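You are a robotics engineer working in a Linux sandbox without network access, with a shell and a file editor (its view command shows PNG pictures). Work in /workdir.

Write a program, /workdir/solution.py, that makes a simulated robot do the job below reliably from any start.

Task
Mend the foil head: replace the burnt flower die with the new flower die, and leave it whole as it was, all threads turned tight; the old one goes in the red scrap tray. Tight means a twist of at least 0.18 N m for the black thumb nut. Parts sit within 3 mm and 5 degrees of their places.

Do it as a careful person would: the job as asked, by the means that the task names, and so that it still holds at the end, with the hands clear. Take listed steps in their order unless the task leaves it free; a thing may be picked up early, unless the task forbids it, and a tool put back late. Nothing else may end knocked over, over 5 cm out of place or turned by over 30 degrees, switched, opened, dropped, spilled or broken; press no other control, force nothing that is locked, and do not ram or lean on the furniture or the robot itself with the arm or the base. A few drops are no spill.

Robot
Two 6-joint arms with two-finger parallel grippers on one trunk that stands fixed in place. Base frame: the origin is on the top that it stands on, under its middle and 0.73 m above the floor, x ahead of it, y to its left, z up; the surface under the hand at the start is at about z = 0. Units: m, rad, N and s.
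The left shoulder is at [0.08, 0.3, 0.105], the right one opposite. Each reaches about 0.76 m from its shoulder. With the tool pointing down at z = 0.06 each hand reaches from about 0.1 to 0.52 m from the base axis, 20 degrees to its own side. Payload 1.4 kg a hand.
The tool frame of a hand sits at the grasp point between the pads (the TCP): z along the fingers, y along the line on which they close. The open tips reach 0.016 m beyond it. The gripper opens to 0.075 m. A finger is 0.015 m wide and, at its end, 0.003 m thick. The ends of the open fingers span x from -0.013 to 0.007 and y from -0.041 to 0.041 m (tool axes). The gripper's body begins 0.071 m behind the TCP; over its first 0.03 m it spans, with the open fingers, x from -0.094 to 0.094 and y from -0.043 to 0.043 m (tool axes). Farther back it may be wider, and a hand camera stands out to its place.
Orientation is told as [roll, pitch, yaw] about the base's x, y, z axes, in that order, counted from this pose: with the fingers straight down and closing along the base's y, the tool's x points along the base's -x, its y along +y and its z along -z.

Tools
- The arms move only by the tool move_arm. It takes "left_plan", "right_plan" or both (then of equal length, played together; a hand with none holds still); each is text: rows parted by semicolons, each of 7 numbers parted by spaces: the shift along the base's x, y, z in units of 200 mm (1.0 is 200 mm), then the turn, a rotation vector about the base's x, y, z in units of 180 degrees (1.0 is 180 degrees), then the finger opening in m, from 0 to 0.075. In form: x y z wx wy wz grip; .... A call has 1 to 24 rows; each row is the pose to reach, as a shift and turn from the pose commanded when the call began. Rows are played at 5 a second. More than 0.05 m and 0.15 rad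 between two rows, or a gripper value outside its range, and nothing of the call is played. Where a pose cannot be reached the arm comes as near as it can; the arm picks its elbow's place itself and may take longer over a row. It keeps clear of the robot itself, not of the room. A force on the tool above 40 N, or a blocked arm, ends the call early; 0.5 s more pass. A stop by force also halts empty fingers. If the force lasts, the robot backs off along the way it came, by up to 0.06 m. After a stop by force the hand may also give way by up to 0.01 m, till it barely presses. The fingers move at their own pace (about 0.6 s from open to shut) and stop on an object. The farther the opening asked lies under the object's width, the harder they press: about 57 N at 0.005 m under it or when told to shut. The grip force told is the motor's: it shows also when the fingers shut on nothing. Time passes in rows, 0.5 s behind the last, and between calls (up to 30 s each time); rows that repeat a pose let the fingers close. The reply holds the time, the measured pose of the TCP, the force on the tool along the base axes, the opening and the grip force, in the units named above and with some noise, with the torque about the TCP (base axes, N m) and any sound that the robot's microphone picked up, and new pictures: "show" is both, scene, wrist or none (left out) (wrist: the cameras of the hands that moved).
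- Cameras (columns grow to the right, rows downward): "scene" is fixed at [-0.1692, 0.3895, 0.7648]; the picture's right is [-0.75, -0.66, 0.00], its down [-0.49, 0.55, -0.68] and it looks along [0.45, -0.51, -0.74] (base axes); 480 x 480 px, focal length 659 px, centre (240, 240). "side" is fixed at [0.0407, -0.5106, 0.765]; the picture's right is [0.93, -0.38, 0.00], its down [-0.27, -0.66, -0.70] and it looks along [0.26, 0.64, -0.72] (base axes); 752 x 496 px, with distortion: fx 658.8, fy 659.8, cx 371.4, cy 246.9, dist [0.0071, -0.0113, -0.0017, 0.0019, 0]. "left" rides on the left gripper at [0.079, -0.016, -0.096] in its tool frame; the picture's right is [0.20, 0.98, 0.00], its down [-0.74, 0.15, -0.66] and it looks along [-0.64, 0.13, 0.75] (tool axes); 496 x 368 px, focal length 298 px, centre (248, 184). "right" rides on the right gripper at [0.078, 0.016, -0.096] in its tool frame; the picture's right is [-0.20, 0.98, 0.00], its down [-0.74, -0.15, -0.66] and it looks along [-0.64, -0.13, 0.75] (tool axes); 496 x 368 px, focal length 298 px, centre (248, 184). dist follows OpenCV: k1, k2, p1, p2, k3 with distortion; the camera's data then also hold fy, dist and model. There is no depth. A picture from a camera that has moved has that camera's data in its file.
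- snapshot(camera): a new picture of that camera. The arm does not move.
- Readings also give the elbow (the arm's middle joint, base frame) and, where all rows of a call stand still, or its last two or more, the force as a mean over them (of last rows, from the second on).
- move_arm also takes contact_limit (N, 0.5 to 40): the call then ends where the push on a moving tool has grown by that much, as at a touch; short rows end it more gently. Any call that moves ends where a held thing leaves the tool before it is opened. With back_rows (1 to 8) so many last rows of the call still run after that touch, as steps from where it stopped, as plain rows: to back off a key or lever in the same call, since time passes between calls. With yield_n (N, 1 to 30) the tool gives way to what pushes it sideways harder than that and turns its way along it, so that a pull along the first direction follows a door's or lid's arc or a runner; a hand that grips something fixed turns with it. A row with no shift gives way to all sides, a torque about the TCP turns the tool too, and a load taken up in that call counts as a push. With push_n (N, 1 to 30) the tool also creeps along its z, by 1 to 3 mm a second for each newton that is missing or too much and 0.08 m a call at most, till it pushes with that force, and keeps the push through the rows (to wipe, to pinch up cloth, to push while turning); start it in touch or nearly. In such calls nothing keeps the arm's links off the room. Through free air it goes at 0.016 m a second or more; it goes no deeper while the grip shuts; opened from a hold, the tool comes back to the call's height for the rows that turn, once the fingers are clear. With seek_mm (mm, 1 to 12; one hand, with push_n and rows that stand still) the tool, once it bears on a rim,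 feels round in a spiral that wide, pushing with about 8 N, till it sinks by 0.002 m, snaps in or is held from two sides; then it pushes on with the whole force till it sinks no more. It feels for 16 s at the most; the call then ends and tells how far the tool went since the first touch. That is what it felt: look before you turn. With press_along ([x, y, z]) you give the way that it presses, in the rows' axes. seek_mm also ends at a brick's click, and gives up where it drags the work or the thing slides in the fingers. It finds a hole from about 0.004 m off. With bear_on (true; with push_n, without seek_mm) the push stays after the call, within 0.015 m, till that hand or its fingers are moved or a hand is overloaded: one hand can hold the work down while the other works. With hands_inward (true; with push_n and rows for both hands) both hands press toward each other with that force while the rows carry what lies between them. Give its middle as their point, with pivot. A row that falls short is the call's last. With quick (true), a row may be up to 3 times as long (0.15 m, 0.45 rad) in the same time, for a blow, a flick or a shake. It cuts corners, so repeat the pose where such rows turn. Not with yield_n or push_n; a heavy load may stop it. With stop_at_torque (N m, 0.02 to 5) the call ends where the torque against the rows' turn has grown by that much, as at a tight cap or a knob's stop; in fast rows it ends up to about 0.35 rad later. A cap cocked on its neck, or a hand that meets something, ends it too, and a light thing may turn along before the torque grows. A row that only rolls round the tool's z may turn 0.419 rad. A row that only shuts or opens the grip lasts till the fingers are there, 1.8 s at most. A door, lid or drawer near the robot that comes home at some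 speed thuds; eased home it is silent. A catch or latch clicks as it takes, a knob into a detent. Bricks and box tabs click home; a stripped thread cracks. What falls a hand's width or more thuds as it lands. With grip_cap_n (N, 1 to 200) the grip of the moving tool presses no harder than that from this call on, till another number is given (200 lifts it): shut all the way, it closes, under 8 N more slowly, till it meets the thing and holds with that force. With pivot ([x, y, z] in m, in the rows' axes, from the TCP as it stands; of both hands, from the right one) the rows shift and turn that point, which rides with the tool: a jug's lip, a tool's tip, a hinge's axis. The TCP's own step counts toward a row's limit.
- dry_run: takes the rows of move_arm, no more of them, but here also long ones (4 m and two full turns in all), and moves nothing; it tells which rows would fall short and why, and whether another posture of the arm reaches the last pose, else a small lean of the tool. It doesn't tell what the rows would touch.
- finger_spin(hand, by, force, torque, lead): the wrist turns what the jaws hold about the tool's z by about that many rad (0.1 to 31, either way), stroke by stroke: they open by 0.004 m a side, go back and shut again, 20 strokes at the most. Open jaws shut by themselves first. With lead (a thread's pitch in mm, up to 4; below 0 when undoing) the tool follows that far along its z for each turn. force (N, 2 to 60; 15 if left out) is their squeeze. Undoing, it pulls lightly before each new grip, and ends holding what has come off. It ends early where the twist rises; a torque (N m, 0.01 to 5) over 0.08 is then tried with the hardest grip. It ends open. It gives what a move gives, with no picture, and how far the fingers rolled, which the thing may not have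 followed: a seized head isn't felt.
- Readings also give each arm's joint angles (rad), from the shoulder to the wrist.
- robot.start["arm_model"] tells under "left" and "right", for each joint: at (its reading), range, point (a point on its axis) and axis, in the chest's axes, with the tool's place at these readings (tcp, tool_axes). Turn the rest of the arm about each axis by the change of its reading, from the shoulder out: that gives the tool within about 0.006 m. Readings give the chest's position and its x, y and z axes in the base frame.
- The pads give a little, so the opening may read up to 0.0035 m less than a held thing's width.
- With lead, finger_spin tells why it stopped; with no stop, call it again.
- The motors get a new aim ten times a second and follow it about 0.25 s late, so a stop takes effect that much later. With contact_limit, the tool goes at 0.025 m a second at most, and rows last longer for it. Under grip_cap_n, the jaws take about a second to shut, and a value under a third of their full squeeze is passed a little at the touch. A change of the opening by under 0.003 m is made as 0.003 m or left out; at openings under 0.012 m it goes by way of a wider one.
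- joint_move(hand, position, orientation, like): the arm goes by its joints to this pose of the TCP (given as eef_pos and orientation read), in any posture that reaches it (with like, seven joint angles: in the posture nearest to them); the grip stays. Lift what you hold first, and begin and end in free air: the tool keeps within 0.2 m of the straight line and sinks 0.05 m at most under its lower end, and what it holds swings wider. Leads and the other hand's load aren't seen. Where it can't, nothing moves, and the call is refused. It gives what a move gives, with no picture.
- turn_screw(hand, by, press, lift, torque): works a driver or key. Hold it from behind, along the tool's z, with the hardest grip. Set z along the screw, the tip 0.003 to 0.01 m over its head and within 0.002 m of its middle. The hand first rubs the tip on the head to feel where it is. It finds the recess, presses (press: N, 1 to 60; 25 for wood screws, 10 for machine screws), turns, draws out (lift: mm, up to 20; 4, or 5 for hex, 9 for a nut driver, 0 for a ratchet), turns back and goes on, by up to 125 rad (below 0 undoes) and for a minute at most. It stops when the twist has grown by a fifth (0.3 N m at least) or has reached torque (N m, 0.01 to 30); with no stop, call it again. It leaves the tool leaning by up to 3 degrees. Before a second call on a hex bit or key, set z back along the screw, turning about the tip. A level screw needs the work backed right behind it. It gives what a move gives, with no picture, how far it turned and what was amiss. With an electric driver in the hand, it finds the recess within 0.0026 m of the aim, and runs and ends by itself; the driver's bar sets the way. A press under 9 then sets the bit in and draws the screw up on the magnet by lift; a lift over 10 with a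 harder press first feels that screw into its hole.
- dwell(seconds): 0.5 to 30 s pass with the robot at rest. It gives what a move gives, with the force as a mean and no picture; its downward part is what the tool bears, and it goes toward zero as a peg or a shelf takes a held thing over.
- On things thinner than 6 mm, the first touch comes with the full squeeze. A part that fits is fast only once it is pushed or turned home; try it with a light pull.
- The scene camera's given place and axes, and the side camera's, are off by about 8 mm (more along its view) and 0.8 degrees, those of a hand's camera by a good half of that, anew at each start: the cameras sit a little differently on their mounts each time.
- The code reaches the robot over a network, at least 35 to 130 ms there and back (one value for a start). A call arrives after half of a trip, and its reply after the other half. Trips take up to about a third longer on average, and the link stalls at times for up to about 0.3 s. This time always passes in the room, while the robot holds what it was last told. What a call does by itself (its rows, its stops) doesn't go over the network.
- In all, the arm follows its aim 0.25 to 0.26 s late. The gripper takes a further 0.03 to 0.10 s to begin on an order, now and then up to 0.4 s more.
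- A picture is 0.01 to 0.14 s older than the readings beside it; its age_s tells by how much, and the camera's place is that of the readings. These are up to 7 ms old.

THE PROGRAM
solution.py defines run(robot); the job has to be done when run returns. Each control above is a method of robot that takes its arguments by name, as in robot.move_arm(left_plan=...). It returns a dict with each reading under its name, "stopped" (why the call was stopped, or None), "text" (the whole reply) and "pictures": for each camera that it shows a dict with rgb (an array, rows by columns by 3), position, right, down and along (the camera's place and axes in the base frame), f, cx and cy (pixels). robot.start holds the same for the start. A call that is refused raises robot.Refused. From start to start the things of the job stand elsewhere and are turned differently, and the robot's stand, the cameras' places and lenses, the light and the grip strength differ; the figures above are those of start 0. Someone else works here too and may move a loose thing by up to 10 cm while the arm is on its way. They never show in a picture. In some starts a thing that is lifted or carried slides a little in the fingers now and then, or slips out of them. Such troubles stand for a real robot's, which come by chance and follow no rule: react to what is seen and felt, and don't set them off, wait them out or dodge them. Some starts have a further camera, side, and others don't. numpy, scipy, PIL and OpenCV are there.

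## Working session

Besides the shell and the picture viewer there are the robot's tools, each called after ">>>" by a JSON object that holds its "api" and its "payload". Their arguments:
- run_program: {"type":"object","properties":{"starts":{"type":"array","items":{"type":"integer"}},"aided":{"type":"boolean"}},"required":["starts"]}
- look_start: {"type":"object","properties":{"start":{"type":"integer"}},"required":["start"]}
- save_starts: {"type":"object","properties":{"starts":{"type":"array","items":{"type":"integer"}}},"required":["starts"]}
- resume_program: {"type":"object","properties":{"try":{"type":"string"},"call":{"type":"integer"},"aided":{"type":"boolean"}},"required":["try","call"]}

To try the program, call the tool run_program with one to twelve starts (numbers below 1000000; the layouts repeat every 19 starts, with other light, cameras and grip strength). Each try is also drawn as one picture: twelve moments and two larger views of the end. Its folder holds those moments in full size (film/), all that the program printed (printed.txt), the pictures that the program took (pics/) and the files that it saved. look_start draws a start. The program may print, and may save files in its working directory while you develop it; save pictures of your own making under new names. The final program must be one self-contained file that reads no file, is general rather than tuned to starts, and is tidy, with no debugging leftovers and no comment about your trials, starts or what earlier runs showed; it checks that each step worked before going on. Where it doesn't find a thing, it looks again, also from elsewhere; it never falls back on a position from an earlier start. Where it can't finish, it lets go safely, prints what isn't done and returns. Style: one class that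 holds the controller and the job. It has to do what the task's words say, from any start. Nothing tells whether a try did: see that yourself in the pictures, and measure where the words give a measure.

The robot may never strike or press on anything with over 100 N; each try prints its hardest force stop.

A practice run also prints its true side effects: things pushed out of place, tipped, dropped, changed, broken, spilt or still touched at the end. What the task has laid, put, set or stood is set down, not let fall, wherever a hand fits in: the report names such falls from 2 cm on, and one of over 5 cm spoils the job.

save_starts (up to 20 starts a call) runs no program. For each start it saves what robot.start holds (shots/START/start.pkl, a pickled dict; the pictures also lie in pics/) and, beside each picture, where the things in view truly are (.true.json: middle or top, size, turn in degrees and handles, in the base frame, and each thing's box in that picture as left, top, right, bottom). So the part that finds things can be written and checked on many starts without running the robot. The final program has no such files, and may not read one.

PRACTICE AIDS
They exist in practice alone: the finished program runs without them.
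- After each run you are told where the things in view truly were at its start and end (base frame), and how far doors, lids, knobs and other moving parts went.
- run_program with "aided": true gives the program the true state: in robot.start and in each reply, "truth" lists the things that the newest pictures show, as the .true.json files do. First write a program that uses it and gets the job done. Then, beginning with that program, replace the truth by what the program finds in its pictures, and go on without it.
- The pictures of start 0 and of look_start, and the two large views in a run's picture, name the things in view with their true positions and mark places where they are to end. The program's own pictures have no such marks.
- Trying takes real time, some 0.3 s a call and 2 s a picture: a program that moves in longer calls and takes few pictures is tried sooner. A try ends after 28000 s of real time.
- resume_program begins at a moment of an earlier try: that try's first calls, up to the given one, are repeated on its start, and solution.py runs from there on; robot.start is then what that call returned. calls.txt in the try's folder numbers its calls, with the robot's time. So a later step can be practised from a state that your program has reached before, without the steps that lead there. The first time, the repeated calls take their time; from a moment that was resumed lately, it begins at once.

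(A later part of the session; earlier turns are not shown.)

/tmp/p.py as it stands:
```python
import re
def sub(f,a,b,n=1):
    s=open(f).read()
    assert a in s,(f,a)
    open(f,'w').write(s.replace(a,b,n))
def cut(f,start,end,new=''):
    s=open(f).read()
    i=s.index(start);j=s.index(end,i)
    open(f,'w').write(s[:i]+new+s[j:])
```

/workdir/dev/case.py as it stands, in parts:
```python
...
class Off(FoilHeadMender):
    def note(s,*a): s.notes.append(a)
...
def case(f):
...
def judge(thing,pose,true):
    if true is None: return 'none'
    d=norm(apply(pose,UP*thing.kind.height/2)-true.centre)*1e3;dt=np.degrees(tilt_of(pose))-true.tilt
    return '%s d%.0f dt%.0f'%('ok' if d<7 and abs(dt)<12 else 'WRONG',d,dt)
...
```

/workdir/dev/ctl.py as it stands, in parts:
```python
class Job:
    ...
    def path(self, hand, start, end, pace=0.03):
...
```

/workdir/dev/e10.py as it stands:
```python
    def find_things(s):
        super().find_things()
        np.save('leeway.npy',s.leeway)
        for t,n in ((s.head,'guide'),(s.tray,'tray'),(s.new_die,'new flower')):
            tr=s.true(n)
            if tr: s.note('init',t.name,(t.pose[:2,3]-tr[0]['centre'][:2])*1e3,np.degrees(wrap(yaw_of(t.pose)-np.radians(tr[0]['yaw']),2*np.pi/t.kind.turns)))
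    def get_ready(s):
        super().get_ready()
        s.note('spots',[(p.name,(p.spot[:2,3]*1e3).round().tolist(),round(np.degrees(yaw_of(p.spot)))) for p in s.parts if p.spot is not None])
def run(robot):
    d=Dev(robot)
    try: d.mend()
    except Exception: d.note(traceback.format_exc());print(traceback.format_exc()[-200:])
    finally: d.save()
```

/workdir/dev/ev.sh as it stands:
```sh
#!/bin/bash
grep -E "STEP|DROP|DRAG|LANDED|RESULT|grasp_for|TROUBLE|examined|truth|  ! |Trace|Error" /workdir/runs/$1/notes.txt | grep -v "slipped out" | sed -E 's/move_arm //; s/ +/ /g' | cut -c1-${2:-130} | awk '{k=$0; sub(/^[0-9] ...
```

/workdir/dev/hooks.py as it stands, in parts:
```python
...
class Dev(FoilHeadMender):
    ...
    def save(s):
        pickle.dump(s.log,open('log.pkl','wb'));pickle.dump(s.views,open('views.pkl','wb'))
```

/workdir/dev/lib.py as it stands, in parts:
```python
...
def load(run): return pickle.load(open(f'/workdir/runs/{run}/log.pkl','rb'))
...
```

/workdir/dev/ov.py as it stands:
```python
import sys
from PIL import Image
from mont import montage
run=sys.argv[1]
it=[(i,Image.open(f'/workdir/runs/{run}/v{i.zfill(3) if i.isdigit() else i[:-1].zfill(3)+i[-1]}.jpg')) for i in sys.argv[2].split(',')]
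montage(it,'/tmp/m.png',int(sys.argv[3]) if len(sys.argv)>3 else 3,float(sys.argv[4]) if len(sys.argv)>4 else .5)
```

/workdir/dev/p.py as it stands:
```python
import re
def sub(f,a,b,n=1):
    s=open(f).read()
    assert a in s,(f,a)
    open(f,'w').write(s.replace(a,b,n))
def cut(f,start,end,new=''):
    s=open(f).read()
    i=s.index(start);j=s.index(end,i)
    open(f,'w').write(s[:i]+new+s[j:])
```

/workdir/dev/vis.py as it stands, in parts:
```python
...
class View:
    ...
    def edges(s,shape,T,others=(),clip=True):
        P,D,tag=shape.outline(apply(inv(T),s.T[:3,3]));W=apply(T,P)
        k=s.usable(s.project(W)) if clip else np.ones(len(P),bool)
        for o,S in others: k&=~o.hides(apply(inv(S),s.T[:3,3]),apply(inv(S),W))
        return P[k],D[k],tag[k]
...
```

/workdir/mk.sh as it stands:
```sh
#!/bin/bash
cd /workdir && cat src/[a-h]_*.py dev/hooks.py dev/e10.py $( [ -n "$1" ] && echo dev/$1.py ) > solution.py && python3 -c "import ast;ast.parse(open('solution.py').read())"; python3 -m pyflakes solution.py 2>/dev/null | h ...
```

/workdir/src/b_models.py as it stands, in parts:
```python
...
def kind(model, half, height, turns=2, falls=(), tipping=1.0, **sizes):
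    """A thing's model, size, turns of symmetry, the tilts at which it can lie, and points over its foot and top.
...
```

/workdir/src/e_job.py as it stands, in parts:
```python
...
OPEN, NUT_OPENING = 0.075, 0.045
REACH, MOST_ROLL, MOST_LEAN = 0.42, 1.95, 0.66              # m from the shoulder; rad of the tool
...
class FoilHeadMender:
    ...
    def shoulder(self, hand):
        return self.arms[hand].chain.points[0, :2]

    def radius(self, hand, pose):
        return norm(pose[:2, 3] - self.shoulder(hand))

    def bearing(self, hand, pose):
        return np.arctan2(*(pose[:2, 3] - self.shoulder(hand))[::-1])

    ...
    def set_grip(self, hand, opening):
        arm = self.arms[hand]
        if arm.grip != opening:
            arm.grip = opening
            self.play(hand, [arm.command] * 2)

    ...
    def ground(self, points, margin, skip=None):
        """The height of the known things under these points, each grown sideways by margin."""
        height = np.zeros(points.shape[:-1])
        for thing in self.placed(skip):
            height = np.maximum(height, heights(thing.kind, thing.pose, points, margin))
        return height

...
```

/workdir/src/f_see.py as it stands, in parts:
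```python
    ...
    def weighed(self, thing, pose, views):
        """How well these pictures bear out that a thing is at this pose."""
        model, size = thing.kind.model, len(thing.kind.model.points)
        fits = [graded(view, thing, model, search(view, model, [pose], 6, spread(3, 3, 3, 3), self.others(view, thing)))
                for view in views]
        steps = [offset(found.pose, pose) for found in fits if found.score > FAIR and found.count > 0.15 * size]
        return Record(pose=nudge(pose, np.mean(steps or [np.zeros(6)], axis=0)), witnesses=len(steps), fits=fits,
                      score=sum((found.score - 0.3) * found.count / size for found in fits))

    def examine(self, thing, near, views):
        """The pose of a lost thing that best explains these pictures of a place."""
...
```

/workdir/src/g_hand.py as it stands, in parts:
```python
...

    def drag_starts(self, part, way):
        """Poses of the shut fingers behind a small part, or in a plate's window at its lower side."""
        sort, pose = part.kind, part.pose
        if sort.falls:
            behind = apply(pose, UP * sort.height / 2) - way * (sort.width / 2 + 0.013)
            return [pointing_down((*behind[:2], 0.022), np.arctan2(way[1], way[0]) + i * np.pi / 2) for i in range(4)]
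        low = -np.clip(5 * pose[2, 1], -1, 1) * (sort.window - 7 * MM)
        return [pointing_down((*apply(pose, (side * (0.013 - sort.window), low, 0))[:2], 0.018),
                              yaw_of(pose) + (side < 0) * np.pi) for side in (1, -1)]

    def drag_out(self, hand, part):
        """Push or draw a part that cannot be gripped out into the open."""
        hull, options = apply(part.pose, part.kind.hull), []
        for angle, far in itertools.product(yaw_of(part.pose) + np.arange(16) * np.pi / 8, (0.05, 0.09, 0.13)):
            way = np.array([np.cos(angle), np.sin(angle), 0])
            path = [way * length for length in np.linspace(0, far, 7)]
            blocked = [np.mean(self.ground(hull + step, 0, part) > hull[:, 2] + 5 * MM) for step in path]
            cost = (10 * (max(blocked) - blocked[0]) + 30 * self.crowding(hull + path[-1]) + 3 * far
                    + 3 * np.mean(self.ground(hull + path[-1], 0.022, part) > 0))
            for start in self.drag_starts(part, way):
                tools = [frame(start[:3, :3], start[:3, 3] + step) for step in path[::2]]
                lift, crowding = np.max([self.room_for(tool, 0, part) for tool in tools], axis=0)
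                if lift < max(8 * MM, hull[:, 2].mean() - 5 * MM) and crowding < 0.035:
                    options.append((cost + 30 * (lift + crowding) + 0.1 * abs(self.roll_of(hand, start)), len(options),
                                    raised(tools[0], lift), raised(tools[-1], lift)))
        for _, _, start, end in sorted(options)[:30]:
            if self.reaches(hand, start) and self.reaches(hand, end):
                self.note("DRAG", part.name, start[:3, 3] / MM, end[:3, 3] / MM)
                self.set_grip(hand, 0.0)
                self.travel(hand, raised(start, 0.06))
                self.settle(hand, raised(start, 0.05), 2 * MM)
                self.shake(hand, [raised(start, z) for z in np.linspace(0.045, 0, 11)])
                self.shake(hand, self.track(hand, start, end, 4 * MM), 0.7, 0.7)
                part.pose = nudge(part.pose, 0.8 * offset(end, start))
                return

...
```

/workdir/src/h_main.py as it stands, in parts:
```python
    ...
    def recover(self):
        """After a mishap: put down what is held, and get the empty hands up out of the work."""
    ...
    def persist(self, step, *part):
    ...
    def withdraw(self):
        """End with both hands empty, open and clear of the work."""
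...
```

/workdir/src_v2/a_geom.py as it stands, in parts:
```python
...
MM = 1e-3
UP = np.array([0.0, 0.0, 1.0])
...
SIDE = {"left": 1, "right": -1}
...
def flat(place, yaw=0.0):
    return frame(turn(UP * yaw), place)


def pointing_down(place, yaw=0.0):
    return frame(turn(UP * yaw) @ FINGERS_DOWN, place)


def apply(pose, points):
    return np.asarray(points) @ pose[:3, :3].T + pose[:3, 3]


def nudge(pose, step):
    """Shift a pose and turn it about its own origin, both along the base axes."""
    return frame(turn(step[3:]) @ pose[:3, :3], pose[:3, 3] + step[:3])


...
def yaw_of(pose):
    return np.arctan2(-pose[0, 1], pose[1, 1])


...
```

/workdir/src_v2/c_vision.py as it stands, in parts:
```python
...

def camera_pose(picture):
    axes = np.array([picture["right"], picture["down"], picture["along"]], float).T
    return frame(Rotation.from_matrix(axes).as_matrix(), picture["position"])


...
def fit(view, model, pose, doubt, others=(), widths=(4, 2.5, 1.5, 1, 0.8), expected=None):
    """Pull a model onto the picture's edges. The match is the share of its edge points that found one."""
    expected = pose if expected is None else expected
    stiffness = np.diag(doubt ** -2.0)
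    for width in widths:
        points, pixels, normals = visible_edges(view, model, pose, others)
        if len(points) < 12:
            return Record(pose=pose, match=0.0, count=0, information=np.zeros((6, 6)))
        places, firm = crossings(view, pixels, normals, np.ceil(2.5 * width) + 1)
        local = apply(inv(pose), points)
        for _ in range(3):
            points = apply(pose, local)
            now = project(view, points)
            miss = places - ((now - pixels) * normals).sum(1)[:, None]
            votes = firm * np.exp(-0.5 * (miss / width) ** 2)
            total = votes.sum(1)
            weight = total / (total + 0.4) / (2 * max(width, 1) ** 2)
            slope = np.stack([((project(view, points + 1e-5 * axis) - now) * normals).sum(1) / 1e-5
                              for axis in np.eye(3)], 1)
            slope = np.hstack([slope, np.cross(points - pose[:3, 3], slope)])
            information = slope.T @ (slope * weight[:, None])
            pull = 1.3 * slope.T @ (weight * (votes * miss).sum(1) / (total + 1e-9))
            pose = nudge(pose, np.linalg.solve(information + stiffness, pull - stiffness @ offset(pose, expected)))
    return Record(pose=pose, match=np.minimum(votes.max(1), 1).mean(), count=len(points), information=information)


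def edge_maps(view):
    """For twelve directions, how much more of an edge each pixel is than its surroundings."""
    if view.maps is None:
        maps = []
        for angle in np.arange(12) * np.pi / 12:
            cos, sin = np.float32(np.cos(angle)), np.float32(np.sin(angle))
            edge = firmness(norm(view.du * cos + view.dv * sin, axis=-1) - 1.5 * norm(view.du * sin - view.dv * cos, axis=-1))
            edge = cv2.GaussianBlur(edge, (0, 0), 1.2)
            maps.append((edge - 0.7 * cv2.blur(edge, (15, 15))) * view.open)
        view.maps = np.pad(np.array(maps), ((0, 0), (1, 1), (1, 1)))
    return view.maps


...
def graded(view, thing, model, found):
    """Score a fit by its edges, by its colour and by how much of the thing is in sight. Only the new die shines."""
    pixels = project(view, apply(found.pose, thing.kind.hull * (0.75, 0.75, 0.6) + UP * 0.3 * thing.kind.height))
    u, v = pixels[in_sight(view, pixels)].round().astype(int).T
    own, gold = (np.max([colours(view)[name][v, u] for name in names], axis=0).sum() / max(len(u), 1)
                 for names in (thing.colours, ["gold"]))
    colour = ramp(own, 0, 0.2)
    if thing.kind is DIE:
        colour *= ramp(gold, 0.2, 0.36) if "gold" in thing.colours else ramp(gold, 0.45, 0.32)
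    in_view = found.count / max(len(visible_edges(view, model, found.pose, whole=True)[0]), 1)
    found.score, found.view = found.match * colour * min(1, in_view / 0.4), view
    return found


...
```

```bash
cd /workdir; bash dev/ev.sh 030_start62 130 | head -14; echo =====; bash dev/ev.sh 030_start66 130 | grep -v truth | tail -42 | head -30; echo ====; bash dev/ev.sh 030_start64 130 | grep -v -E "truth|grasp_for" | sed -n '12,70p'
```

```text
134 DROP thumb nut [315.6 -12.9 68.9]
140 LANDED ([0.439, 0.007, 0.013], 90)
146 examined thumb nut 1914 25 0.778 3 [427.6 -16.3 9.6] 88.9
146 truth [([0.31, 0.084, 0.055], -90.0, 0), ([0.439, 0.007, 0.013], -17.0, 90)]
146 TROUBLE the thumb nut lay where the right hand could not grip it
152 examined thumb nut 4 24 0.552 2 [426.5 -16.7 11.3] 89
152 truth [([0.31, 0.084, 0.055], -90.0, 0), ([0.439, 0.007, 0.013], -17.0, 90)]
152 TROUBLE the thumb nut lay where the right hand could not grip it
158 examined thumb nut 6 26 0.6 3 [426.7 -16.7 11.6] 89.5
158 truth [([0.31, 0.084, 0.055], -90.0, 0), ([0.439, 0.007, 0.013], -17.0, 90)]
158 TROUBLE the thumb nut lay where the right hand could not grip it
164 examined thumb nut 10 28 0.588 3 [427.5 -15.8 10.0] 88.7
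164 truth [([0.31, 0.084, 0.055], -90.0, 0), ([0.439, 0.007, 0.013], -17.0, 90)]
164 TROUBLE the thumb nut lay where the right hand could not grip it
=====
479 examined thumb nut 3 23 1.02 3 [127.1 -231.8 18.9] 179
479 TROUBLE the thumb nut lay where the right hand could not grip it
486 examined thumb nut 4 22 0.986 3 [126.9 -231.8 18.5] 179
488 TROUBLE the thumb nut lay where the right hand could not grip it
495 examined thumb nut 2 22 1.01 3 [126.9 -231.9 18.7] 180
497 TROUBLE the thumb nut lay where the right hand could not grip it
504 examined thumb nut 4 23 1.01 3 [127.1 -231.9 18.9] 180
504 TROUBLE the thumb nut lay where the right hand could not grip it
511 examined thumb nut 3 25 1.01 3 [127.0 -231.9 18.9] 179
511 TROUBLE the thumb nut lay where the right hand could not grip it
513 RESULT False 63 ([0.133, -0.236, 0.011], 180)
520 examined thumb nut 2 23 1.02 3 [127.4 -232.0 19.3] 180
522 TROUBLE in drop the thumb nut lay where the right hand could not grip it
529 examined thumb nut 4 23 1.03 3 [127.1 -232.0 18.9] 179
529 TROUBLE the thumb nut lay where the right hand could not grip it
536 examined thumb nut 1 20 0.997 3 [127.1 -232.0 18.8] 180
536 TROUBLE the thumb nut lay where the right hand could not grip it
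543 examined thumb nut 5 25 0.999 3 [127.1 -231.9 19.3] 179
543 TROUBLE the thumb nut lay where the right hand could not grip it
550 examined thumb nut 2 25 1.01 3 [127.4 -232.0 19.4] 180
550 TROUBLE the thumb nut lay where the right hand could not grip it
557 examined thumb nut 2 23 1.03 3 [127.5 -231.8 20.0] 180
559 TROUBLE the thumb nut lay where the right hand could not grip it
566 examined thumb nut 1 25 1.02 3 [127.1 -232.0 18.8] 180
567 TROUBLE the thumb nut lay where the right hand could not grip it
574 examined thumb nut 4 26 1.02 3 [127.1 -231.9 18.8] 180
574 TROUBLE the thumb nut lay where the right hand could not grip it
574 Traceback (most recent call last):
 self.travel(hand, raised(self.grasp_for(hand, part), lift))
 File "solution.py", line 1833, in grasp_for
====
267 LANDED ([0.29, -0.049, 0.055], 0)
273 examined thumb nut 2294 22 0.846 3 [284.5 -50.9 45.2] 0.735
298 RESULT True 31 ([0.297, -0.136, 0.011], 0)
312 DROP thumb nut [293.6 50.1 83.6]
313 ! right None ['right hand out of reach, approached as far as the arm can: row 1 (row 1: joint 4 at its end (1 is at the should
317 LANDED ([0.081, -0.06, 0.013], 90)
325 examined thumb nut 2381 8 0.17 1 [435.1 53.0 4.1] 57.4
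355 examined thumb nut 0 33 0.671 3 [80.9 -64.0 15.7] 87.6
390 examined thumb nut 8 22 1.01 3 [204.2 -131.5 14.7] 89.5
423 examined thumb nut 15 21 1.03 3 [207.2 -115.8 3.5] 0.721
426 RESULT True 109 ([0.215, -0.113, 0.011], 0)
442 DROP thumb nut [305.0 14.3 73.3]
448 LANDED ([0.31, 0.016, 0.059], 0)
456 examined thumb nut 2220 16 0.378 3 [304.4 13.4 47.4] 1.31
462 examined thumb nut 2393 19 0.388 3 [305.0 13.8 47.3] 1.62
493 examined thumb nut 1757 13 0.392 3 [304.6 12.7 47.2] 1.06
500 examined thumb nut 2242 17 0.299 2 [304.6 15.8 47.1] 0.22
507 examined thumb nut 2027 7 0.188 2 [464.8 159.3 9.0] 76.2
514 examined thumb nut 2107 11 0.199 1 [315.8 -54.1 18.7] 94.8
521 examined thumb nut 2263 14 0.374 3 [304.4 14.5 47.9] 1.51
528 examined thumb nut 1958 13 0.521 2 [535.2 -242.6 10.8] 75.1
528 TROUBLE the thumb nut lay where the right hand could not grip it
534 examined thumb nut 0 15 0.51 3 [428.5 -193.4 8.8] 64.7
540 examined thumb nut 35 22 0.324 1 [581.2 -300.1 0.4] 71.4
546 examined thumb nut 0 13 0.352 2 [430.6 -171.7 0.3] 64.2
577 examined thumb nut 2040 6 0.174 1 [235.4 153.4 12.9] 57.8
584 examined thumb nut 2259 12 0.277 2 [304.6 13.9 48.3] 1.14
591 examined thumb nut 2390 15 0.394 3 [304.6 13.4 47.4] 0.585
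597 examined thumb nut 1991 13 0.321 3 [304.1 14.1 48.8] 1.49
603 examined thumb nut 2265 15 0.345 3 [304.7 14.0 47.9] 0.0961
609 TROUBLE the thumb nut lay where the right hand could not grip it
617 examined thumb nut 33 17 0.359 3 [430.0 -112.1 3.7] 65.9
623 examined thumb nut 361 16 0.593 2 [530.5 -246.2 5.7] 73.9
623 TROUBLE the thumb nut lay where the right hand could not grip it
629 examined thumb nut 0 13 0.524 3 [430.9 -183.4 4.5] 65.2
635 examined thumb nut 75 21 0.388 3 [427.8 -98.4 8.3] 64.5
641 examined thumb nut 258 16 0.573 2 [533.3 -247.1 9.5] 74.2
645 TROUBLE the thumb nut is not where it was
653 examined thumb nut 0 10 0.358 2 [450.2 -92.6 2.5] 53
659 examined thumb nut 78 13 0.393 2 [562.9 -279.4 14.4] 104
665 examined thumb nut 0 3 0.214 2 [452.3 -107.8 3.1] 56.5
696 examined thumb nut 2037 10 0.442 3 [304.6 14.3 48.8] 0.994
702 examined thumb nut 2376 15 0.366 3 [305.4 14.2 47.0] 1.83
708 examined thumb nut 1610 7 0.416 3 [304.4 13.4 48.1] 1.02
715 examined thumb nut 2274 13 0.273 2 [304.6 14.4 48.1] 0.774
722 examined thumb nut 2099 11 0.392 3 [305.8 13.6 46.7] 3.4
749 RESULT True 301 ([0.312, 0.318, 0.011], 0)
764 DROP thumb nut [281.9 45.7 73.9]
769 LANDED ([0.178, 0.053, 0.013], 90)
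775 examined thumb nut 2358 16 0.312 1 [180.4 51.7 9.6] 87.9
781 examined thumb nut 29 33 1.1 3 [182.5 50.8 12.7] 88.3
813 examined thumb nut 1 22 0.88 3 [290.1 336.9 12.4] 89.7
842 examined thumb nut 0 23 0.936 3 [290.3 357.4 12.4] 89.5
871 examined thumb nut 3 27 0.932 3 [294.4 319.8 12.2] 89.5
900 examined thumb nut 11 29 1.02 3 [288.4 300.9 3.2] 0.431
903 RESULT True 134 ([0.293, 0.298, 0.011], 0)
918 DROP thumb nut [323.5 -21.0 76.6]
924 LANDED ([0.327, -0.02, 0.055], 0)
932 examined thumb nut 2371 23 0.755 3 [322.9 -20.7 43.9] 1.36
```

```bash
cd /workdir/dev && cat case.py; ls ../runs/030_start64 | grep -E "v(456|528|534|623)"; python3 ov.py 030_start64 456d,456e,456f,534d,534e,528e 3 0.55; python3 - <<'E'
import numpy as np
L=np.load('/workdir/runs/030_start64/leeway.npy')
for x,y in [(535,-242),(428,-193),(430,-171),(430,-112),(450,-92),(464,159),(435,53)]:
    print(x,y,round(L[round(x/4)+10,round(y/4)+165]*1e3))
E
```

```text
import glob,pickle,sys,os,time
for f in sorted(glob.glob('/workdir/src/[a-d]_*.py')): exec(open(f).read())
exec(''.join(open(f).read()+'\n' for f in sorted(glob.glob('/workdir/src/[e-h]_*.py'))))
exec(open('/workdir/dev/hooks.py').read())
sys.path.insert(0,'/workdir/dev')
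from mont import montage
class Off(FoilHeadMender):
    def note(s,*a): s.notes.append(a)
    def show(s,*a): pass
    def tell(s,*a): pass
    def learn(s,*a): pass
START=pickle.load(open('/workdir/runs/025_start67/log.pkl','rb'))[0][2]
def case(f):
    c=pickle.load(open(f,'rb'));s=Off(Record(start=START));s.notes=[]
    T=[s.head,s.tray,*s.parts]
    for t,(p,w) in zip(T,c['things']): t.pose,t.where=p,w
    s.leeway=c['leeway'];vs=[]
    for rgb,pose,focal,centre,op,hand,tool,read in c['views']:
        v=make_view(dict(rgb=rgb,f=focal[0],cx=centre[0]+.5,cy=centre[1]+.5),pose);v.open=op.copy();v.hand,v.tool,v.read=hand,tool,read;vs.append(v)
    thing=T[c['which']];tr=c['truth']
    if thing.kind is NUT:
        o=[n for n in s.nuts if n is not thing][0];tr=[t for t in tr if norm(np.array(t['centre'][:2])-o.pose[:2,3])>.022]
    m=re.search(r'init foil head \[(\S+) (\S+)\]',open(os.path.dirname(f)+'/notes.txt').read())
    true=Record(centre=np.array(tr[-1]['centre'])+np.array([float(m[1]),float(m[2]),0])*MM,tilt=tr[-1]['tilt'],yaw=tr[-1]['yaw']) if tr else None
    return s,thing,c['near'],vs,true
def judge(thing,pose,true):
    if true is None: return 'none'
    d=norm(apply(pose,UP*thing.kind.height/2)-true.centre)*1e3;dt=np.degrees(tilt_of(pose))-true.tilt
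    return '%s d%.0f dt%.0f'%('ok' if d<7 and abs(dt)<12 else 'WRONG',d,dt)
if __name__=='__main__':
    for pat in sys.argv[1:]:
        for f in sorted(glob.glob('/workdir/runs/'+pat)):
            s,thing,near,vs,true=case(f);t0=time.time();b=s.examine(thing,near,vs)
            print(f[14:-4],thing.name,true and ((true.centre*1e3).round().tolist(),true.tilt,'off %d'%(norm(true.centre[:2]-near[:2,3])*1e3)),'->',*(['%.2f'%b.score,b.witnesses,judge(thing,b.pose,true)] if b.score>0 else ['nothing']),'%.0fs'%(time.time()-t0),flush=True)
v456.jpg
v456b.jpg
v456c.jpg
v456d.jpg
v456e.jpg
v456f.jpg
v528.jpg
v528b.jpg
v528c.jpg
v528d.jpg
v528e.jpg
v528f.jpg
v534.jpg
v534b.jpg
v534c.jpg
v534d.jpg
v534e.jpg
v534f.jpg
v623.jpg
v623b.jpg
v623c.jpg
v623d.jpg
v623e.jpg
v623f.jpg
535 -242 -16
428 -193 32
430 -171 28
430 -112 28
450 -92 16
464 159 -8
435 53 24
```

View /tmp/m.png

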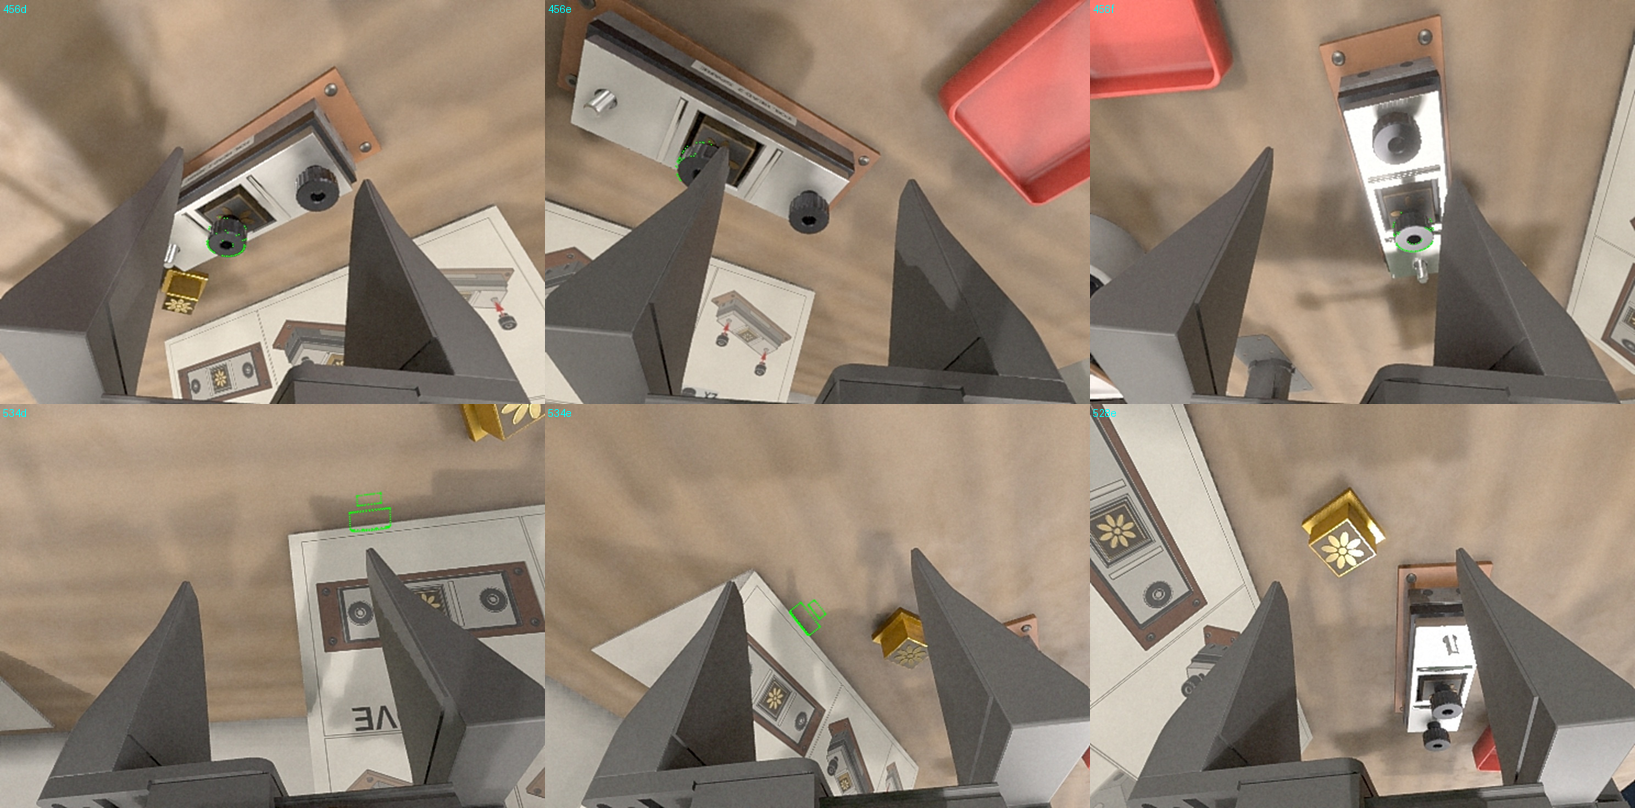

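```bash
cd /workdir && nproc && ls runs/0{25,26,29,30}*/case*.pkl | wc -l && python3 - <<'E'
exec(open('/workdir/dev/p.py').read())
f='src/c_vision.py'
sub(f,'''    """Pull a model onto the picture's edges. The match is the share of its edge points that found one."""''','''    """Pull a model onto the picture's edges.

    The match is the share of its edge points that found one, and least is that share in the worst direction."""''')
sub(f,"return Record(pose=pose, match=0.0, count=0, information","return Record(pose=pose, match=0.0, least=0.0, count=0, information")
sub(f,'''    return Record(pose=pose, match=np.minimum(votes.max(1), 1).mean(), count=len(points), information=information)''',
'''    hits, facing = np.minimum(votes.max(1), 1), (normals @ [np.cos(DIRECTIONS), np.sin(DIRECTIONS)]) ** 4
    return Record(pose=pose, match=hits.mean(), least=np.min(hits @ facing / (facing.sum(0) + 1e-9)),
                  count=len(points), information=information)''')
sub(f,"for angle in np.arange(12) * np.pi / 12:","for angle in DIRECTIONS:")
sub(f,"def camera_pose(picture):","DIRECTIONS = np.arange(12) * np.pi / 12\n\n\ndef camera_pose(picture):")
E
cat > dev/case2.py <<'E'
import os
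os.environ['OMP_NUM_THREADS']=os.environ['OPENBLAS_NUM_THREADS']='1'
__name__='x';exec(open('/workdir/dev/case.py').read());__name__='__main__'
cv2.setNumThreads(1)
from multiprocessing import Pool
def one(f):
    s,thing,near,vs,true=case(f);b=s.examine(thing,near,vs)
    if b.score<=0: return f[14:-4],thing.name,'nothing',0,0,[],true and int(norm(true.centre[:2]-near[:2,3])*1e3)
    return f[14:-4],thing.name,judge(thing,b.pose,true),round(b.score,2),b.witnesses,[(round(x.score,2),round(x.least,2),round(x.count/len(thing.kind.model.points),2)) for x in b.fits],true and int(norm(true.centre[:2]-near[:2,3])*1e3)
fs=[f for pat in sys.argv[2:] for f in sorted(glob.glob('/workdir/runs/'+pat))]
with Pool(os.cpu_count()) as p: R=p.map(one,fs,1)
pickle.dump(R,open(sys.argv[1],'wb'))
E
cd dev; timeout 570 python3 case2.py /tmp/r1.pkl '030_start64/case*.pkl' ; python3 - <<'E'
import pickle
for r in pickle.load(open('/tmp/r1.pkl','rb')):
    if r[3]>.25: print(r[0][-3:],r[2],r[3],r[4],[tuple(map(float,x)) for x in r[5]])
E
```

```text
2
475
159 ok d3 dt0 0.99 3 [(0.82, 0.74, 0.56), (0.89, 0.87, 0.59), (0.84, 0.81, 0.64)]
187 ok d1 dt-1 0.96 3 [(0.85, 0.82, 0.63), (0.79, 0.73, 0.62), (0.83, 0.78, 0.59)]
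216 ok d4 dt-1 1.06 3 [(0.66, 0.62, 0.85), (0.8, 0.75, 0.74), (0.79, 0.73, 0.79)]
245 ok d5 dt0 1.13 3 [(0.86, 0.84, 0.68), (0.88, 0.84, 0.66), (0.85, 0.81, 0.66)]
273 ok d1 dt1 0.85 3 [(0.87, 0.8, 0.51), (0.84, 0.77, 0.66), (0.72, 0.68, 0.49)]
355 ok d6 dt-2 0.67 3 [(0.7, 0.64, 0.56), (0.74, 0.69, 0.72), (0.64, 0.57, 0.4)]
390 ok d4 dt-1 1.01 3 [(0.68, 0.64, 0.8), (0.77, 0.69, 0.72), (0.76, 0.7, 0.81)]
423 ok d5 dt1 1.03 3 [(0.79, 0.75, 0.66), (0.83, 0.77, 0.66), (0.84, 0.8, 0.66)]
456 ok d1 dt2 0.37 3 [(0.9, 0.86, 0.32), (0.44, 0.62, 0.15), (0.82, 0.73, 0.31)]
462 ok d1 dt1 0.39 3 [(0.63, 0.73, 0.22), (0.73, 0.66, 0.34), (0.85, 0.84, 0.31)]
493 ok d2 dt2 0.38 3 [(0.78, 0.82, 0.25), (0.63, 0.49, 0.3), (0.77, 0.74, 0.33)]
507 ok d1 dt1 0.41 3 [(0.86, 0.8, 0.35), (0.48, 0.33, 0.22), (0.75, 0.64, 0.39)]
521 ok d1 dt1 0.37 3 [(0.73, 0.72, 0.25), (0.61, 0.53, 0.35), (0.74, 0.67, 0.35)]
528 WRONG d353 dt75 0.52 2 [(0.53, 0.02, 0.9), (0.0, 0.0, 0.0), (0.67, 0.47, 0.85)]
534 WRONG d251 dt65 0.51 3 [(0.5, 0.01, 0.89), (0.51, 0.01, 0.9), (0.45, 0.04, 0.9)]
540 WRONG d425 dt71 0.32 1 [(0.0, 0.0, 0.0), (0.0, 0.0, 0.0), (0.69, 0.01, 0.83)]
546 WRONG d236 dt64 0.35 2 [(0.48, 0.01, 0.9), (0.51, 0.05, 0.89), (0.0, 0.0, 0.0)]
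591 ok d1 dt0 0.38 3 [(0.73, 0.77, 0.24), (0.71, 0.65, 0.29), (0.78, 0.75, 0.33)]
597 ok d1 dt2 0.34 3 [(0.64, 0.76, 0.21), (0.64, 0.56, 0.29), (0.79, 0.71, 0.35)]
603 ok d1 dt0 0.34 3 [(0.58, 0.75, 0.2), (0.68, 0.62, 0.3), (0.78, 0.75, 0.36)]
617 WRONG d192 dt66 0.36 3 [(0.39, 0.01, 0.77), (0.44, 0.02, 0.9), (0.51, 0.01, 0.77)]
623 WRONG d353 dt74 0.59 2 [(0.58, 0.1, 0.89), (0.0, 0.0, 0.0), (0.68, 0.43, 0.89)]
629 WRONG d245 dt65 0.52 3 [(0.51, 0.01, 0.86), (0.53, 0.01, 0.9), (0.53, 0.01, 0.58)]
635 WRONG d180 dt64 0.39 3 [(0.39, 0.01, 0.86), (0.48, 0.03, 0.89), (0.49, 0.01, 0.77)]
641 WRONG d354 dt74 0.57 2 [(0.57, 0.01, 0.9), (0.0, 0.0, 0.0), (0.67, 0.41, 0.9)]
653 WRONG d194 dt53 0.36 2 [(0.48, 0.04, 0.9), (0.52, 0.02, 0.9), (0.0, 0.0, 0.0)]
659 WRONG d389 dt104 0.39 2 [(0.54, 0.02, 0.94), (0.0, 0.0, 0.0), (0.52, 0.39, 0.76)]
702 ok d2 dt2 0.36 3 [(0.57, 0.75, 0.2), (0.72, 0.64, 0.31), (0.79, 0.75, 0.36)]
708 ok d1 dt1 0.43 3 [(0.83, 0.78, 0.32), (0.67, 0.53, 0.31), (0.75, 0.62, 0.34)]
722 ok d1 dt3 0.41 3 [(0.72, 0.69, 0.25), (0.73, 0.6, 0.28), (0.78, 0.74, 0.39)]
775 ok d5 dt-2 0.31 1 [(0.0, 0.0, 0.0), (0.0, 0.0, 0.0), (0.73, 0.73, 0.72)]
781 ok d2 dt-2 1.1 3 [(0.75, 0.72, 0.85), (0.78, 0.74, 0.7), (0.8, 0.77, 0.75)]
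813 ok d5 dt-0 0.88 3 [(0.6, 0.56, 0.86), (0.71, 0.65, 0.8), (0.7, 0.63, 0.74)]
842 ok d5 dt-0 0.94 3 [(0.63, 0.59, 0.86), (0.74, 0.7, 0.81), (0.7, 0.63, 0.74)]
871 ok d5 dt-0 0.93 3 [(0.62, 0.6, 0.86), (0.75, 0.69, 0.8), (0.69, 0.62, 0.75)]
900 ok d5 dt0 1.02 3 [(0.77, 0.71, 0.66), (0.82, 0.76, 0.66), (0.86, 0.81, 0.66)]
932 ok d1 dt1 0.75 3 [(0.78, 0.71, 0.58), (0.71, 0.61, 0.43), (0.79, 0.74, 0.59)]
```

```bash
cd /workdir && python3 - <<'E'
exec(open('/workdir/dev/p.py').read())
f='src/c_vision.py'
sub(f,"found.score, found.view = found.match * colour * min(1, in_view / 0.4), view","found.score, found.view = min(found.match, found.least + 0.2) * colour * min(1, in_view / 0.4), view")
sub('src/f_see.py',"score=sum((found.score - 0.3) * found.count / size for found in fits))","score=sum((found.score - 0.3) * (found.count / size) ** 0.7 for found in fits))")
g='src/g_hand.py'
cut(g,'    def drag_starts','    def drag_out','''    def drag_starts(self, hand, part, way):
        """Poses of the shut fingers behind a small part, leaning to reach it, or in a plate's window at its lower side."""
        sort, pose = part.kind, part.pose
        if sort.falls:
            behind = apply(pose, UP * sort.height / 2) - way * (sort.width / 2 + 0.013)
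            beyond = self.radius(hand, pose) - np.clip(self.radius(hand, pose), 0.13, REACH - 0.02)
            lean = np.clip(12 * beyond, -0.6, 0.6) * flat((0, 0, 0), self.bearing(hand, pose))[:3, 1]
            return [nudge(pointing_down((*behind[:2], 0.022), np.arctan2(way[1], way[0]) + i * np.pi / 2), np.r_[0, 0, 0, -lean])
                    for i in range(4)]
        low = -np.clip(5 * pose[2, 1], -1, 1) * (sort.window - 7 * MM)
        return [pointing_down((*apply(pose, (side * (0.013 - sort.window), low, 0))[:2], 0.018),
                              yaw_of(pose) + (side < 0) * np.pi) for side in (1, -1)]

''')
sub(g,"self.drag_starts(part, way)","self.drag_starts(hand, part, way)")
sub(g,"""                    + 3 * np.mean(self.ground(hull + path[-1], 0.022, part) > 0))""","""                    + 3 * np.mean(self.ground(hull + path[-1], 0.022, part) > 0)
                    + 30 * max(0, abs(norm((hull[:, :2].mean(0) + path[-1][:2]) - self.shoulder(hand)) - 0.29) - 0.1))""")
sub(g,"for _, _, start, end in sorted(options)[:30]:","for _, _, start, end in sorted(options)[:60]:")
E
for d in runs/0{25,26,29,30}*; do echo $d $(ls $d/case*.pkl 2>/dev/null| wc -l); done | tr '\n' ' '
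cd dev; (nohup python3 case2.py /tmp/r2.pkl '025*/case*.pkl' '026*/case*.pkl' '029_start59/case*.pkl' '029_start61/case*.pkl' '029_start58/case*.pkl' '030_start64/case*.pkl' >/tmp/r2.log 2>&1 &)
```

```text
runs/025_start67 5 runs/025_start68 3 runs/025_start69 4 runs/025_start70 2 runs/026_start71 2 runs/026_start72 3 runs/026_start73 23 runs/026_start74 10 runs/029_start57 15 runs/029_start58 36 runs/029_start59 62 runs/029_start60 29 runs/029_start61 24 runs/029_start62 9 runs/030_start58 120 runs/030_start62 15 runs/030_start63 18 runs/030_start64 45 runs/030_start65 20 runs/030_start66 30 
```

```bash
cd /workdir && bash dev/ev.sh 030_start63 140 | grep -v -E "truth|grasp_for" | head -40 | tail -28; echo ====; bash dev/ev.sh 030_start66 140 | grep -v -E "truth|grasp_for" | grep -B3 -A3 "in drop" | head -20; awk '$1>=781 && $1<=875' runs/030_start64/notes.txt | grep -E "grasp_for|down|hold|examined|travel left.*top [34]" | cut -c1-140
```

```text
237 examined thumb nut 2173 7 0.0296 1 [355.7 -91.5 15.6] 88.9
252 examined thumb nut 1874 8 0.0971 1 [278.2 -180.7 5.4] 54.1
278 RESULT True 102 ([0.222, -0.143, 0.011], 0)
292 DROP thumb nut [292.6 -183.6 59.4]
298 LANDED ([0.293, -0.204, 0.013], 90)
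304 examined thumb nut 1977 27 0.843 3 [290.5 -194.8 10.4] 87.6
335 examined thumb nut 150 21 1 3 [222.2 -144.8 1.7] 1.02
338 RESULT True 40 ([0.226, -0.145, 0.011], 0)
352 DROP thumb nut [288.2 -196.3 72.5]
358 LANDED ([0.29, -0.194, 0.011], 0)
364 examined thumb nut 1005 35 0.891 3 [287.0 -195.7 0.4] 0.0979
367 RESULT True 9 ([0.29, -0.194, 0.011], 0)
370 TROUBLE in drop the thumb nut is not where it was
378 examined thumb nut 1481 18 0.856 3 [218.1 -204.8 2.6] 0.843
395 DROP thumb nut [320.0 -150.8 75.1]
400 LANDED ([0.361, -0.171, 0.011], 180)
406 examined thumb nut 1995 29 0.839 3 [360.8 -172.8 17.8] 178
414 ! right None ['the right forearm leant on something, up to 5 N']
415 ! right None ['the right forearm leant on something, up to 4 N']
417 ! right None ['the right forearm leant on something, up to 7 N']
437 examined thumb nut 212 26 0.995 3 [220.3 -121.5 20.6] 178
467 examined thumb nut 113 21 0.855 3 [218.9 -134.3 11.7] 88.3
498 examined thumb nut 164 19 1 3 [224.6 -149.9 1.6] 0.942
501 RESULT True 101 ([0.229, -0.15, 0.011], 0)
515 DROP thumb nut [261.1 -107.1 73.2]
521 LANDED ([0.264, -0.108, 0.011], 0)
527 examined thumb nut 2259 29 0.756 3 [261.0 -108.9 0.6] 1
530 RESULT True 9 ([0.264, -0.108, 0.011], 0)
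====
311 LANDED ([0.278, -0.191, 0.055], 0)
317 examined thumb nut 2250 23 0.813 3 [277.1 -192.8 44.2] 0.284
343 RESULT True 32 ([0.346, -0.058, 0.011], 0)
349 TROUBLE in drop the thumb nut is not where it was
357 examined thumb nut 175 24 0.875 3 [431.6 -95.2 0.2] 3.53
373 DROP thumb nut [229.6 -116.6 77.5]
378 LANDED ([0.123, -0.133, 0.013], 90)
--
511 TROUBLE the thumb nut lay where the right hand could not grip it
513 RESULT False 63 ([0.133, -0.236, 0.011], 180)
520 examined thumb nut 2 23 1.02 3 [127.4 -232.0 19.3] 180
522 TROUBLE in drop the thumb nut lay where the right hand could not grip it
529 examined thumb nut 4 23 1.03 3 [127.1 -232.0 18.9] 179
529 TROUBLE the thumb nut lay where the right hand could not grip it
536 examined thumb nut 1 20 0.997 3 [127.1 -232.0 18.8] 180
--
 raise RuntimeError(f"the {part.name} lay where the {hand} hand could not grip it")
RuntimeError: the thumb nut lay where the right hand could not grip it
Traceback (most recent call last):
781 examined thumb nut 29 33 1.1 3 [182.5 50.8 12.7] 88.3
783   grasp_for left part tilt 88.3 lean 0.0801 left 88.3 roll 1.16 r 0.271
786   grasp_for left part tilt 88.4 lean 4.72 left 88.4 roll 1.15 r 0.269
789   grasp_for left part tilt 88.1 lean 2.94 left 88.1 roll 1.15 r 0.27
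790 travel left [167.5 52.2 44.3] top 45 miss [0.5 0.0 0.9 0.0 0.1 -0.2]
797 hold thumb nut 0.852 75 [0.2 0.3 0.3 0.0 -0.0 0.1] [-16.2 0.3 9.3]
800 hold thumb nut 0.857 75 [-0.3 0.1 0.3 0.0 0.0 0.1] [-16.5 0.4 9.6]
801 travel left [290.0 320.0 35.1] top 35.1 miss [1.2 1.4 -0.1 -0.1 -0.2 0.1]
802 down [-1.3 -1.4 0.3 -0.0 0.2 -0.1]
813 examined thumb nut 1 22 0.88 3 [290.1 336.9 12.4] 89.7
814   grasp_for left part tilt 89.7 lean 37.8 left 51.9 roll 1.21 r 0.224
817   grasp_for left part tilt 90.5 lean 19.3 left 71.6 roll 1.22 r 0.227
819   grasp_for left part tilt 90.1 lean 18.9 left 71.1 roll 1.21 r 0.226
820 travel left [285.7 319.4 44.7] top 49 miss [2.6 0.4 -0.8 -0.4 -0.6 0.3]
827 hold thumb nut 0.748 64 [0.5 0.1 -0.2 0.0 -0.3 0.0] [-15.5 0.1 13.2]
828 travel left [290.0 340.0 33.5] top 38.7 miss [3.4 2.6 2.2 0.4 -0.7 0.1]
829 hold thumb nut 0.712 63 [-0.1 0.0 0.2 0.0 0.3 0.0] [-15.5 0.2 13.3]
830 travel left [290.0 340.0 33.5] top 33.5 miss [3.2 2.3 1.3 0.4 -0.6 0.2]
831 down [-1.9 -1.9 1.3 -0.4 0.3 -0.2]
842 examined thumb nut 0 23 0.936 3 [290.3 357.4 12.4] 89.5
843   grasp_for left part tilt 89.5 lean 18.9 left 70.6 roll 1.19 r 0.229
846   grasp_for left part tilt 89.7 lean 18.9 left 70.8 roll 1.18 r 0.231
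848   grasp_for left part tilt 89.9 lean 19 left 71 roll 1.19 r 0.231
849 travel left [287.7 340.1 45.3] top 47.8 miss [2.7 2.1 2.0 0.4 -0.4 -0.1]
856 hold thumb nut 0.774 64 [-0.5 0.1 0.0 0.0 -4.3 0.1] [-16.5 0.1 14.6]
857 travel left [290.0 300.0 34.1] top 39.8 miss [2.2 0.9 0.0 0.4 -0.4 -0.0]
858 hold thumb nut 0.738 64 [0.0 0.0 -0.3 0.0 -0.7 0.0] [-16.5 0.2 14.3]
859 travel left [290.0 300.0 34.1] top 34.1 miss [3.0 -0.5 0.4 -0.3 -0.6 0.3]
860 down [-2.4 -0.2 1.1 0.2 0.6 -0.4]
871 examined thumb nut 3 27 0.932 3 [294.4 319.8 12.2] 89.5
872   grasp_for left part tilt 89.5 lean 18.9 left 70.6 roll 1.17 r 0.227
875   grasp_for left part tilt 90.1 lean 37.9 left 52.3 roll 1.18 r 0.227
```

```bash
sleep 570; ls /tmp/r2.pkl; cat /tmp/r2.log
```

```text
ls: cannot access '/tmp/r2.pkl': No such file or directory
```

```bash
for i in $(seq 57); do [ -f /tmp/r2.pkl ] && break; sleep 10; done; cd /workdir; python3 - <<'E'
import pickle,numpy as np
R=pickle.load(open('/tmp/r2.pkl','rb'))
for name in sorted({r[1] for r in R}):
    ok=sorted(r[3] for r in R if r[1]==name and r[2].startswith('ok'))
    bad=sorted(((r[3],r[4],r[0][4:],r[2]) for r in R if r[1]==name and not r[2].startswith(('ok','nothing'))),reverse=True)
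    print(name,'ok',len(ok),[float(x) for x in ok[:14]])
    for b in bad[:12]: print('   ',b)
E
```

```text
foil guide ok 30 [0.35, 0.64, 0.64, 0.66, 0.7, 0.72, 0.74, 0.77, 0.79, 0.82, 0.82, 0.84, 0.87, 0.87]
    (np.float64(1.01), 3, 'start73/case307', 'WRONG d8 dt1')
    (np.float64(0.79), 3, 'start74/case465', 'WRONG d7 dt-179')
    (np.float64(0.74), 3, 'start74/case377', 'WRONG d8 dt-179')
    (np.float64(0.7), 3, 'start74/case424', 'none')
    (np.float64(0.63), 3, 'start74/case456', 'WRONG d6 dt-179')
    (np.float64(0.6), 3, 'start74/case405', 'WRONG d7 dt-163')
    (np.float64(0.56), 3, 'start74/case368', 'WRONG d5 dt-177')
thumb nut ok 68 [0.16, 0.17, 0.23, 0.23, 0.34, 0.37, 0.5, 0.5, 0.5, 0.51, 0.52, 0.53, 0.55, 0.55]
    (np.float64(1.17), 3, 'start59/case338', 'WRONG d10 dt1')
    (np.float64(1.01), 3, 'start59/case276', 'WRONG d8 dt-1')
    (np.float64(0.87), 3, 'start59/case304', 'WRONG d10 dt1')
    (np.float64(0.48), 3, 'start59/case770', 'WRONG d184 dt-76')
    (np.float64(0.47), 2, 'start59/case1033', 'WRONG d183 dt-74')
    (np.float64(0.44), 3, 'start58/case160', 'WRONG d4 dt-26')
    (np.float64(0.44), 2, 'start59/case793', 'WRONG d186 dt-74')
    (np.float64(0.38), 2, 'start59/case843', 'WRONG d185 dt-73')
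    (np.float64(0.37), 2, 'start69/case188', 'none')
    (np.float64(0.36), 2, 'start59/case983', 'WRONG d186 dt-80')
    (np.float64(0.36), 1, 'start64/case528', 'WRONG d352 dt71')
    (np.float64(0.35), 2, 'start61/case346', 'WRONG d441 dt14')
```

```bash
cd /workdir && grep -n "LANDED" runs/030_start66/notes.txt | tail -1; grep -E "^(134|140) " runs/030_start62/notes.txt | cut -c1-100; sed -n '139,143p' runs/030_start62/calls.txt | cut -c1-100; cat > dev/e16.py <<'E'
class Again(Dev):
    """practice only: takes up the search for a dropped nut at a saved moment"""
    def find_things(s):
        super().find_things();s.leeway=np.load(LEEWAY)
    def mend(s):
        for h in SIDE: s.arms[h].grip=.07;s.set_grip(h,OPEN)
        s.recover();s.persist(s.get_ready)
        n=min(s.nuts,key=lambda n:n.pose[1,3]*SIGN);n.where='lost'
        s.persist(s.lay_aside,n);s.note('RESULT',n.pose[:3,3]*1e3);s.withdraw()
def run(robot):
    d=Again(robot)
    try: d.mend()
    except Exception: d.note(traceback.format_exc());print(traceback.format_exc()[-200:])
    finally: d.save()
LEEWAY='/workdir/runs/030_start62/leeway.npy';SIGN=1
E
python3 - <<'E'
import numpy as np,base64,zlib
L=np.load('/workdir/runs/030_start62/leeway.npy')
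s=open('/workdir/dev/e16.py').read().replace("np.load(LEEWAY)","np.frombuffer(zlib.decompress(base64.b64decode(LEEWAY)),np.int8).reshape(160,330)*.004")
s=s[:s.index("LEEWAY='")]
open('/workdir/dev/e16base.py','w').write('import zlib,base64\n'+s)
open('/workdir/dev/again.py','w').write('''import sys,numpy as np,base64,zlib
L=np.load('/workdir/runs/%s/leeway.npy'%sys.argv[1])
open('/workdir/dev/e16.py','w').write(open('/workdir/dev/e16base.py').read()+'SIGN=1;LEEWAY=%r\\n'%base64.b64encode(zlib.compress(np.clip(np.round(L/.004),-127,127).astype(np.int8).tobytes())))
''')
E
python3 dev/again.py 030_start62; ./mk.sh e16
```

```text
343:450 LANDED ([0.133, -0.236, 0.011], 180)
134 travel right [314.2 -13.7 89.1] top 102 miss [-0.7 0.1 -6.8 -0.6 0.4 -0.3]
134 DROP thumb nut [315.6 -12.9 68.9]
140 LANDED ([0.439, 0.007, 0.013], 90)
139 349.3 s snapshot
140 349.4 s snapshot
141 351.2 s move_arm
142 351.2 s snapshot
143 354.4 s move_arm
```

>>> {"api": "resume_program", "payload": {"try": "030_start62", "call": 140, "aided": true}}

```text
start 62: the program ran to its end; ended at 599 s after 74 calls; force stops 0; side effects: none; picture: runs/031_start62/film.png
truly, at the start (base frame, m): new flower die middle [0.144, -0.145, 0.016], turned -90.0 degrees; black die frame middle [0.31, 0.02, 0.029], turned -90.0 degrees; silver foil guide middle [0.31, 0.02, 0.04], turned -90.0 degrees; black thumb nut middle [0.31, 0.084, 0.055], turned -90.0 degrees; black thumb nut middle [0.31, -0.044, 0.055], turned -90.0 degrees; burnt flower die middle [0.31, 0.02, 0.032], turned -90.0 degrees; scrap top [0.181, 0.167, 0.004], turned -59.0 degrees; red scrap tray middle [0.181, 0.167, 0.015], turned -59.0 degrees; foil head leaflet middle [0.543, -0.051, 0.133],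 turned -100.0 degrees; black liner cushion middle [0.255, -0.655, 0.01], turned 90.0 degrees
truly, at the end (base frame, m): new flower die middle [0.144, -0.145, 0.016], turned -90.0 degrees; black die frame middle [0.31, 0.02, 0.029], turned -90.0 degrees; silver foil guide middle [0.31, 0.02, 0.04], turned -90.0 degrees; black thumb nut middle [0.31, 0.084, 0.055], turned -90.0 degrees; black thumb nut middle [0.439, 0.007, 0.013], turned -17.0 degrees; burnt flower die middle [0.31, 0.02, 0.032], turned -90.0 degrees; scrap top [0.181, 0.167, 0.004], turned -59.0 degrees; foil head leaflet middle [0.543, -0.051, 0.133], turned -100.0 degrees; red scrap tray middle [0.181, 0.167, 0.015], turned -59.0 degrees
Mishap: the thumb nut lay where the right hand could not grip it.
Mishap: the thumb nut lay where the right hand could not grip it.
Mishap: the thumb nut lay where the right hand could not grip it.
Mishap: the thumb nut lay where the right hand could not grip it.
Mishap: the thumb nut lay where the right hand could not grip it.
Mishap: the thumb nut lay where the right hand could not grip it.
Mishap: the thumb nut lay where the right hand could not grip it.
le "solution.py", line 1225, in grasp_for
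    raise RuntimeError(f"the {part.name} lay where the {hand} hand could not grip it")
RuntimeError: the thumb nut lay where the right hand could not grip it
```

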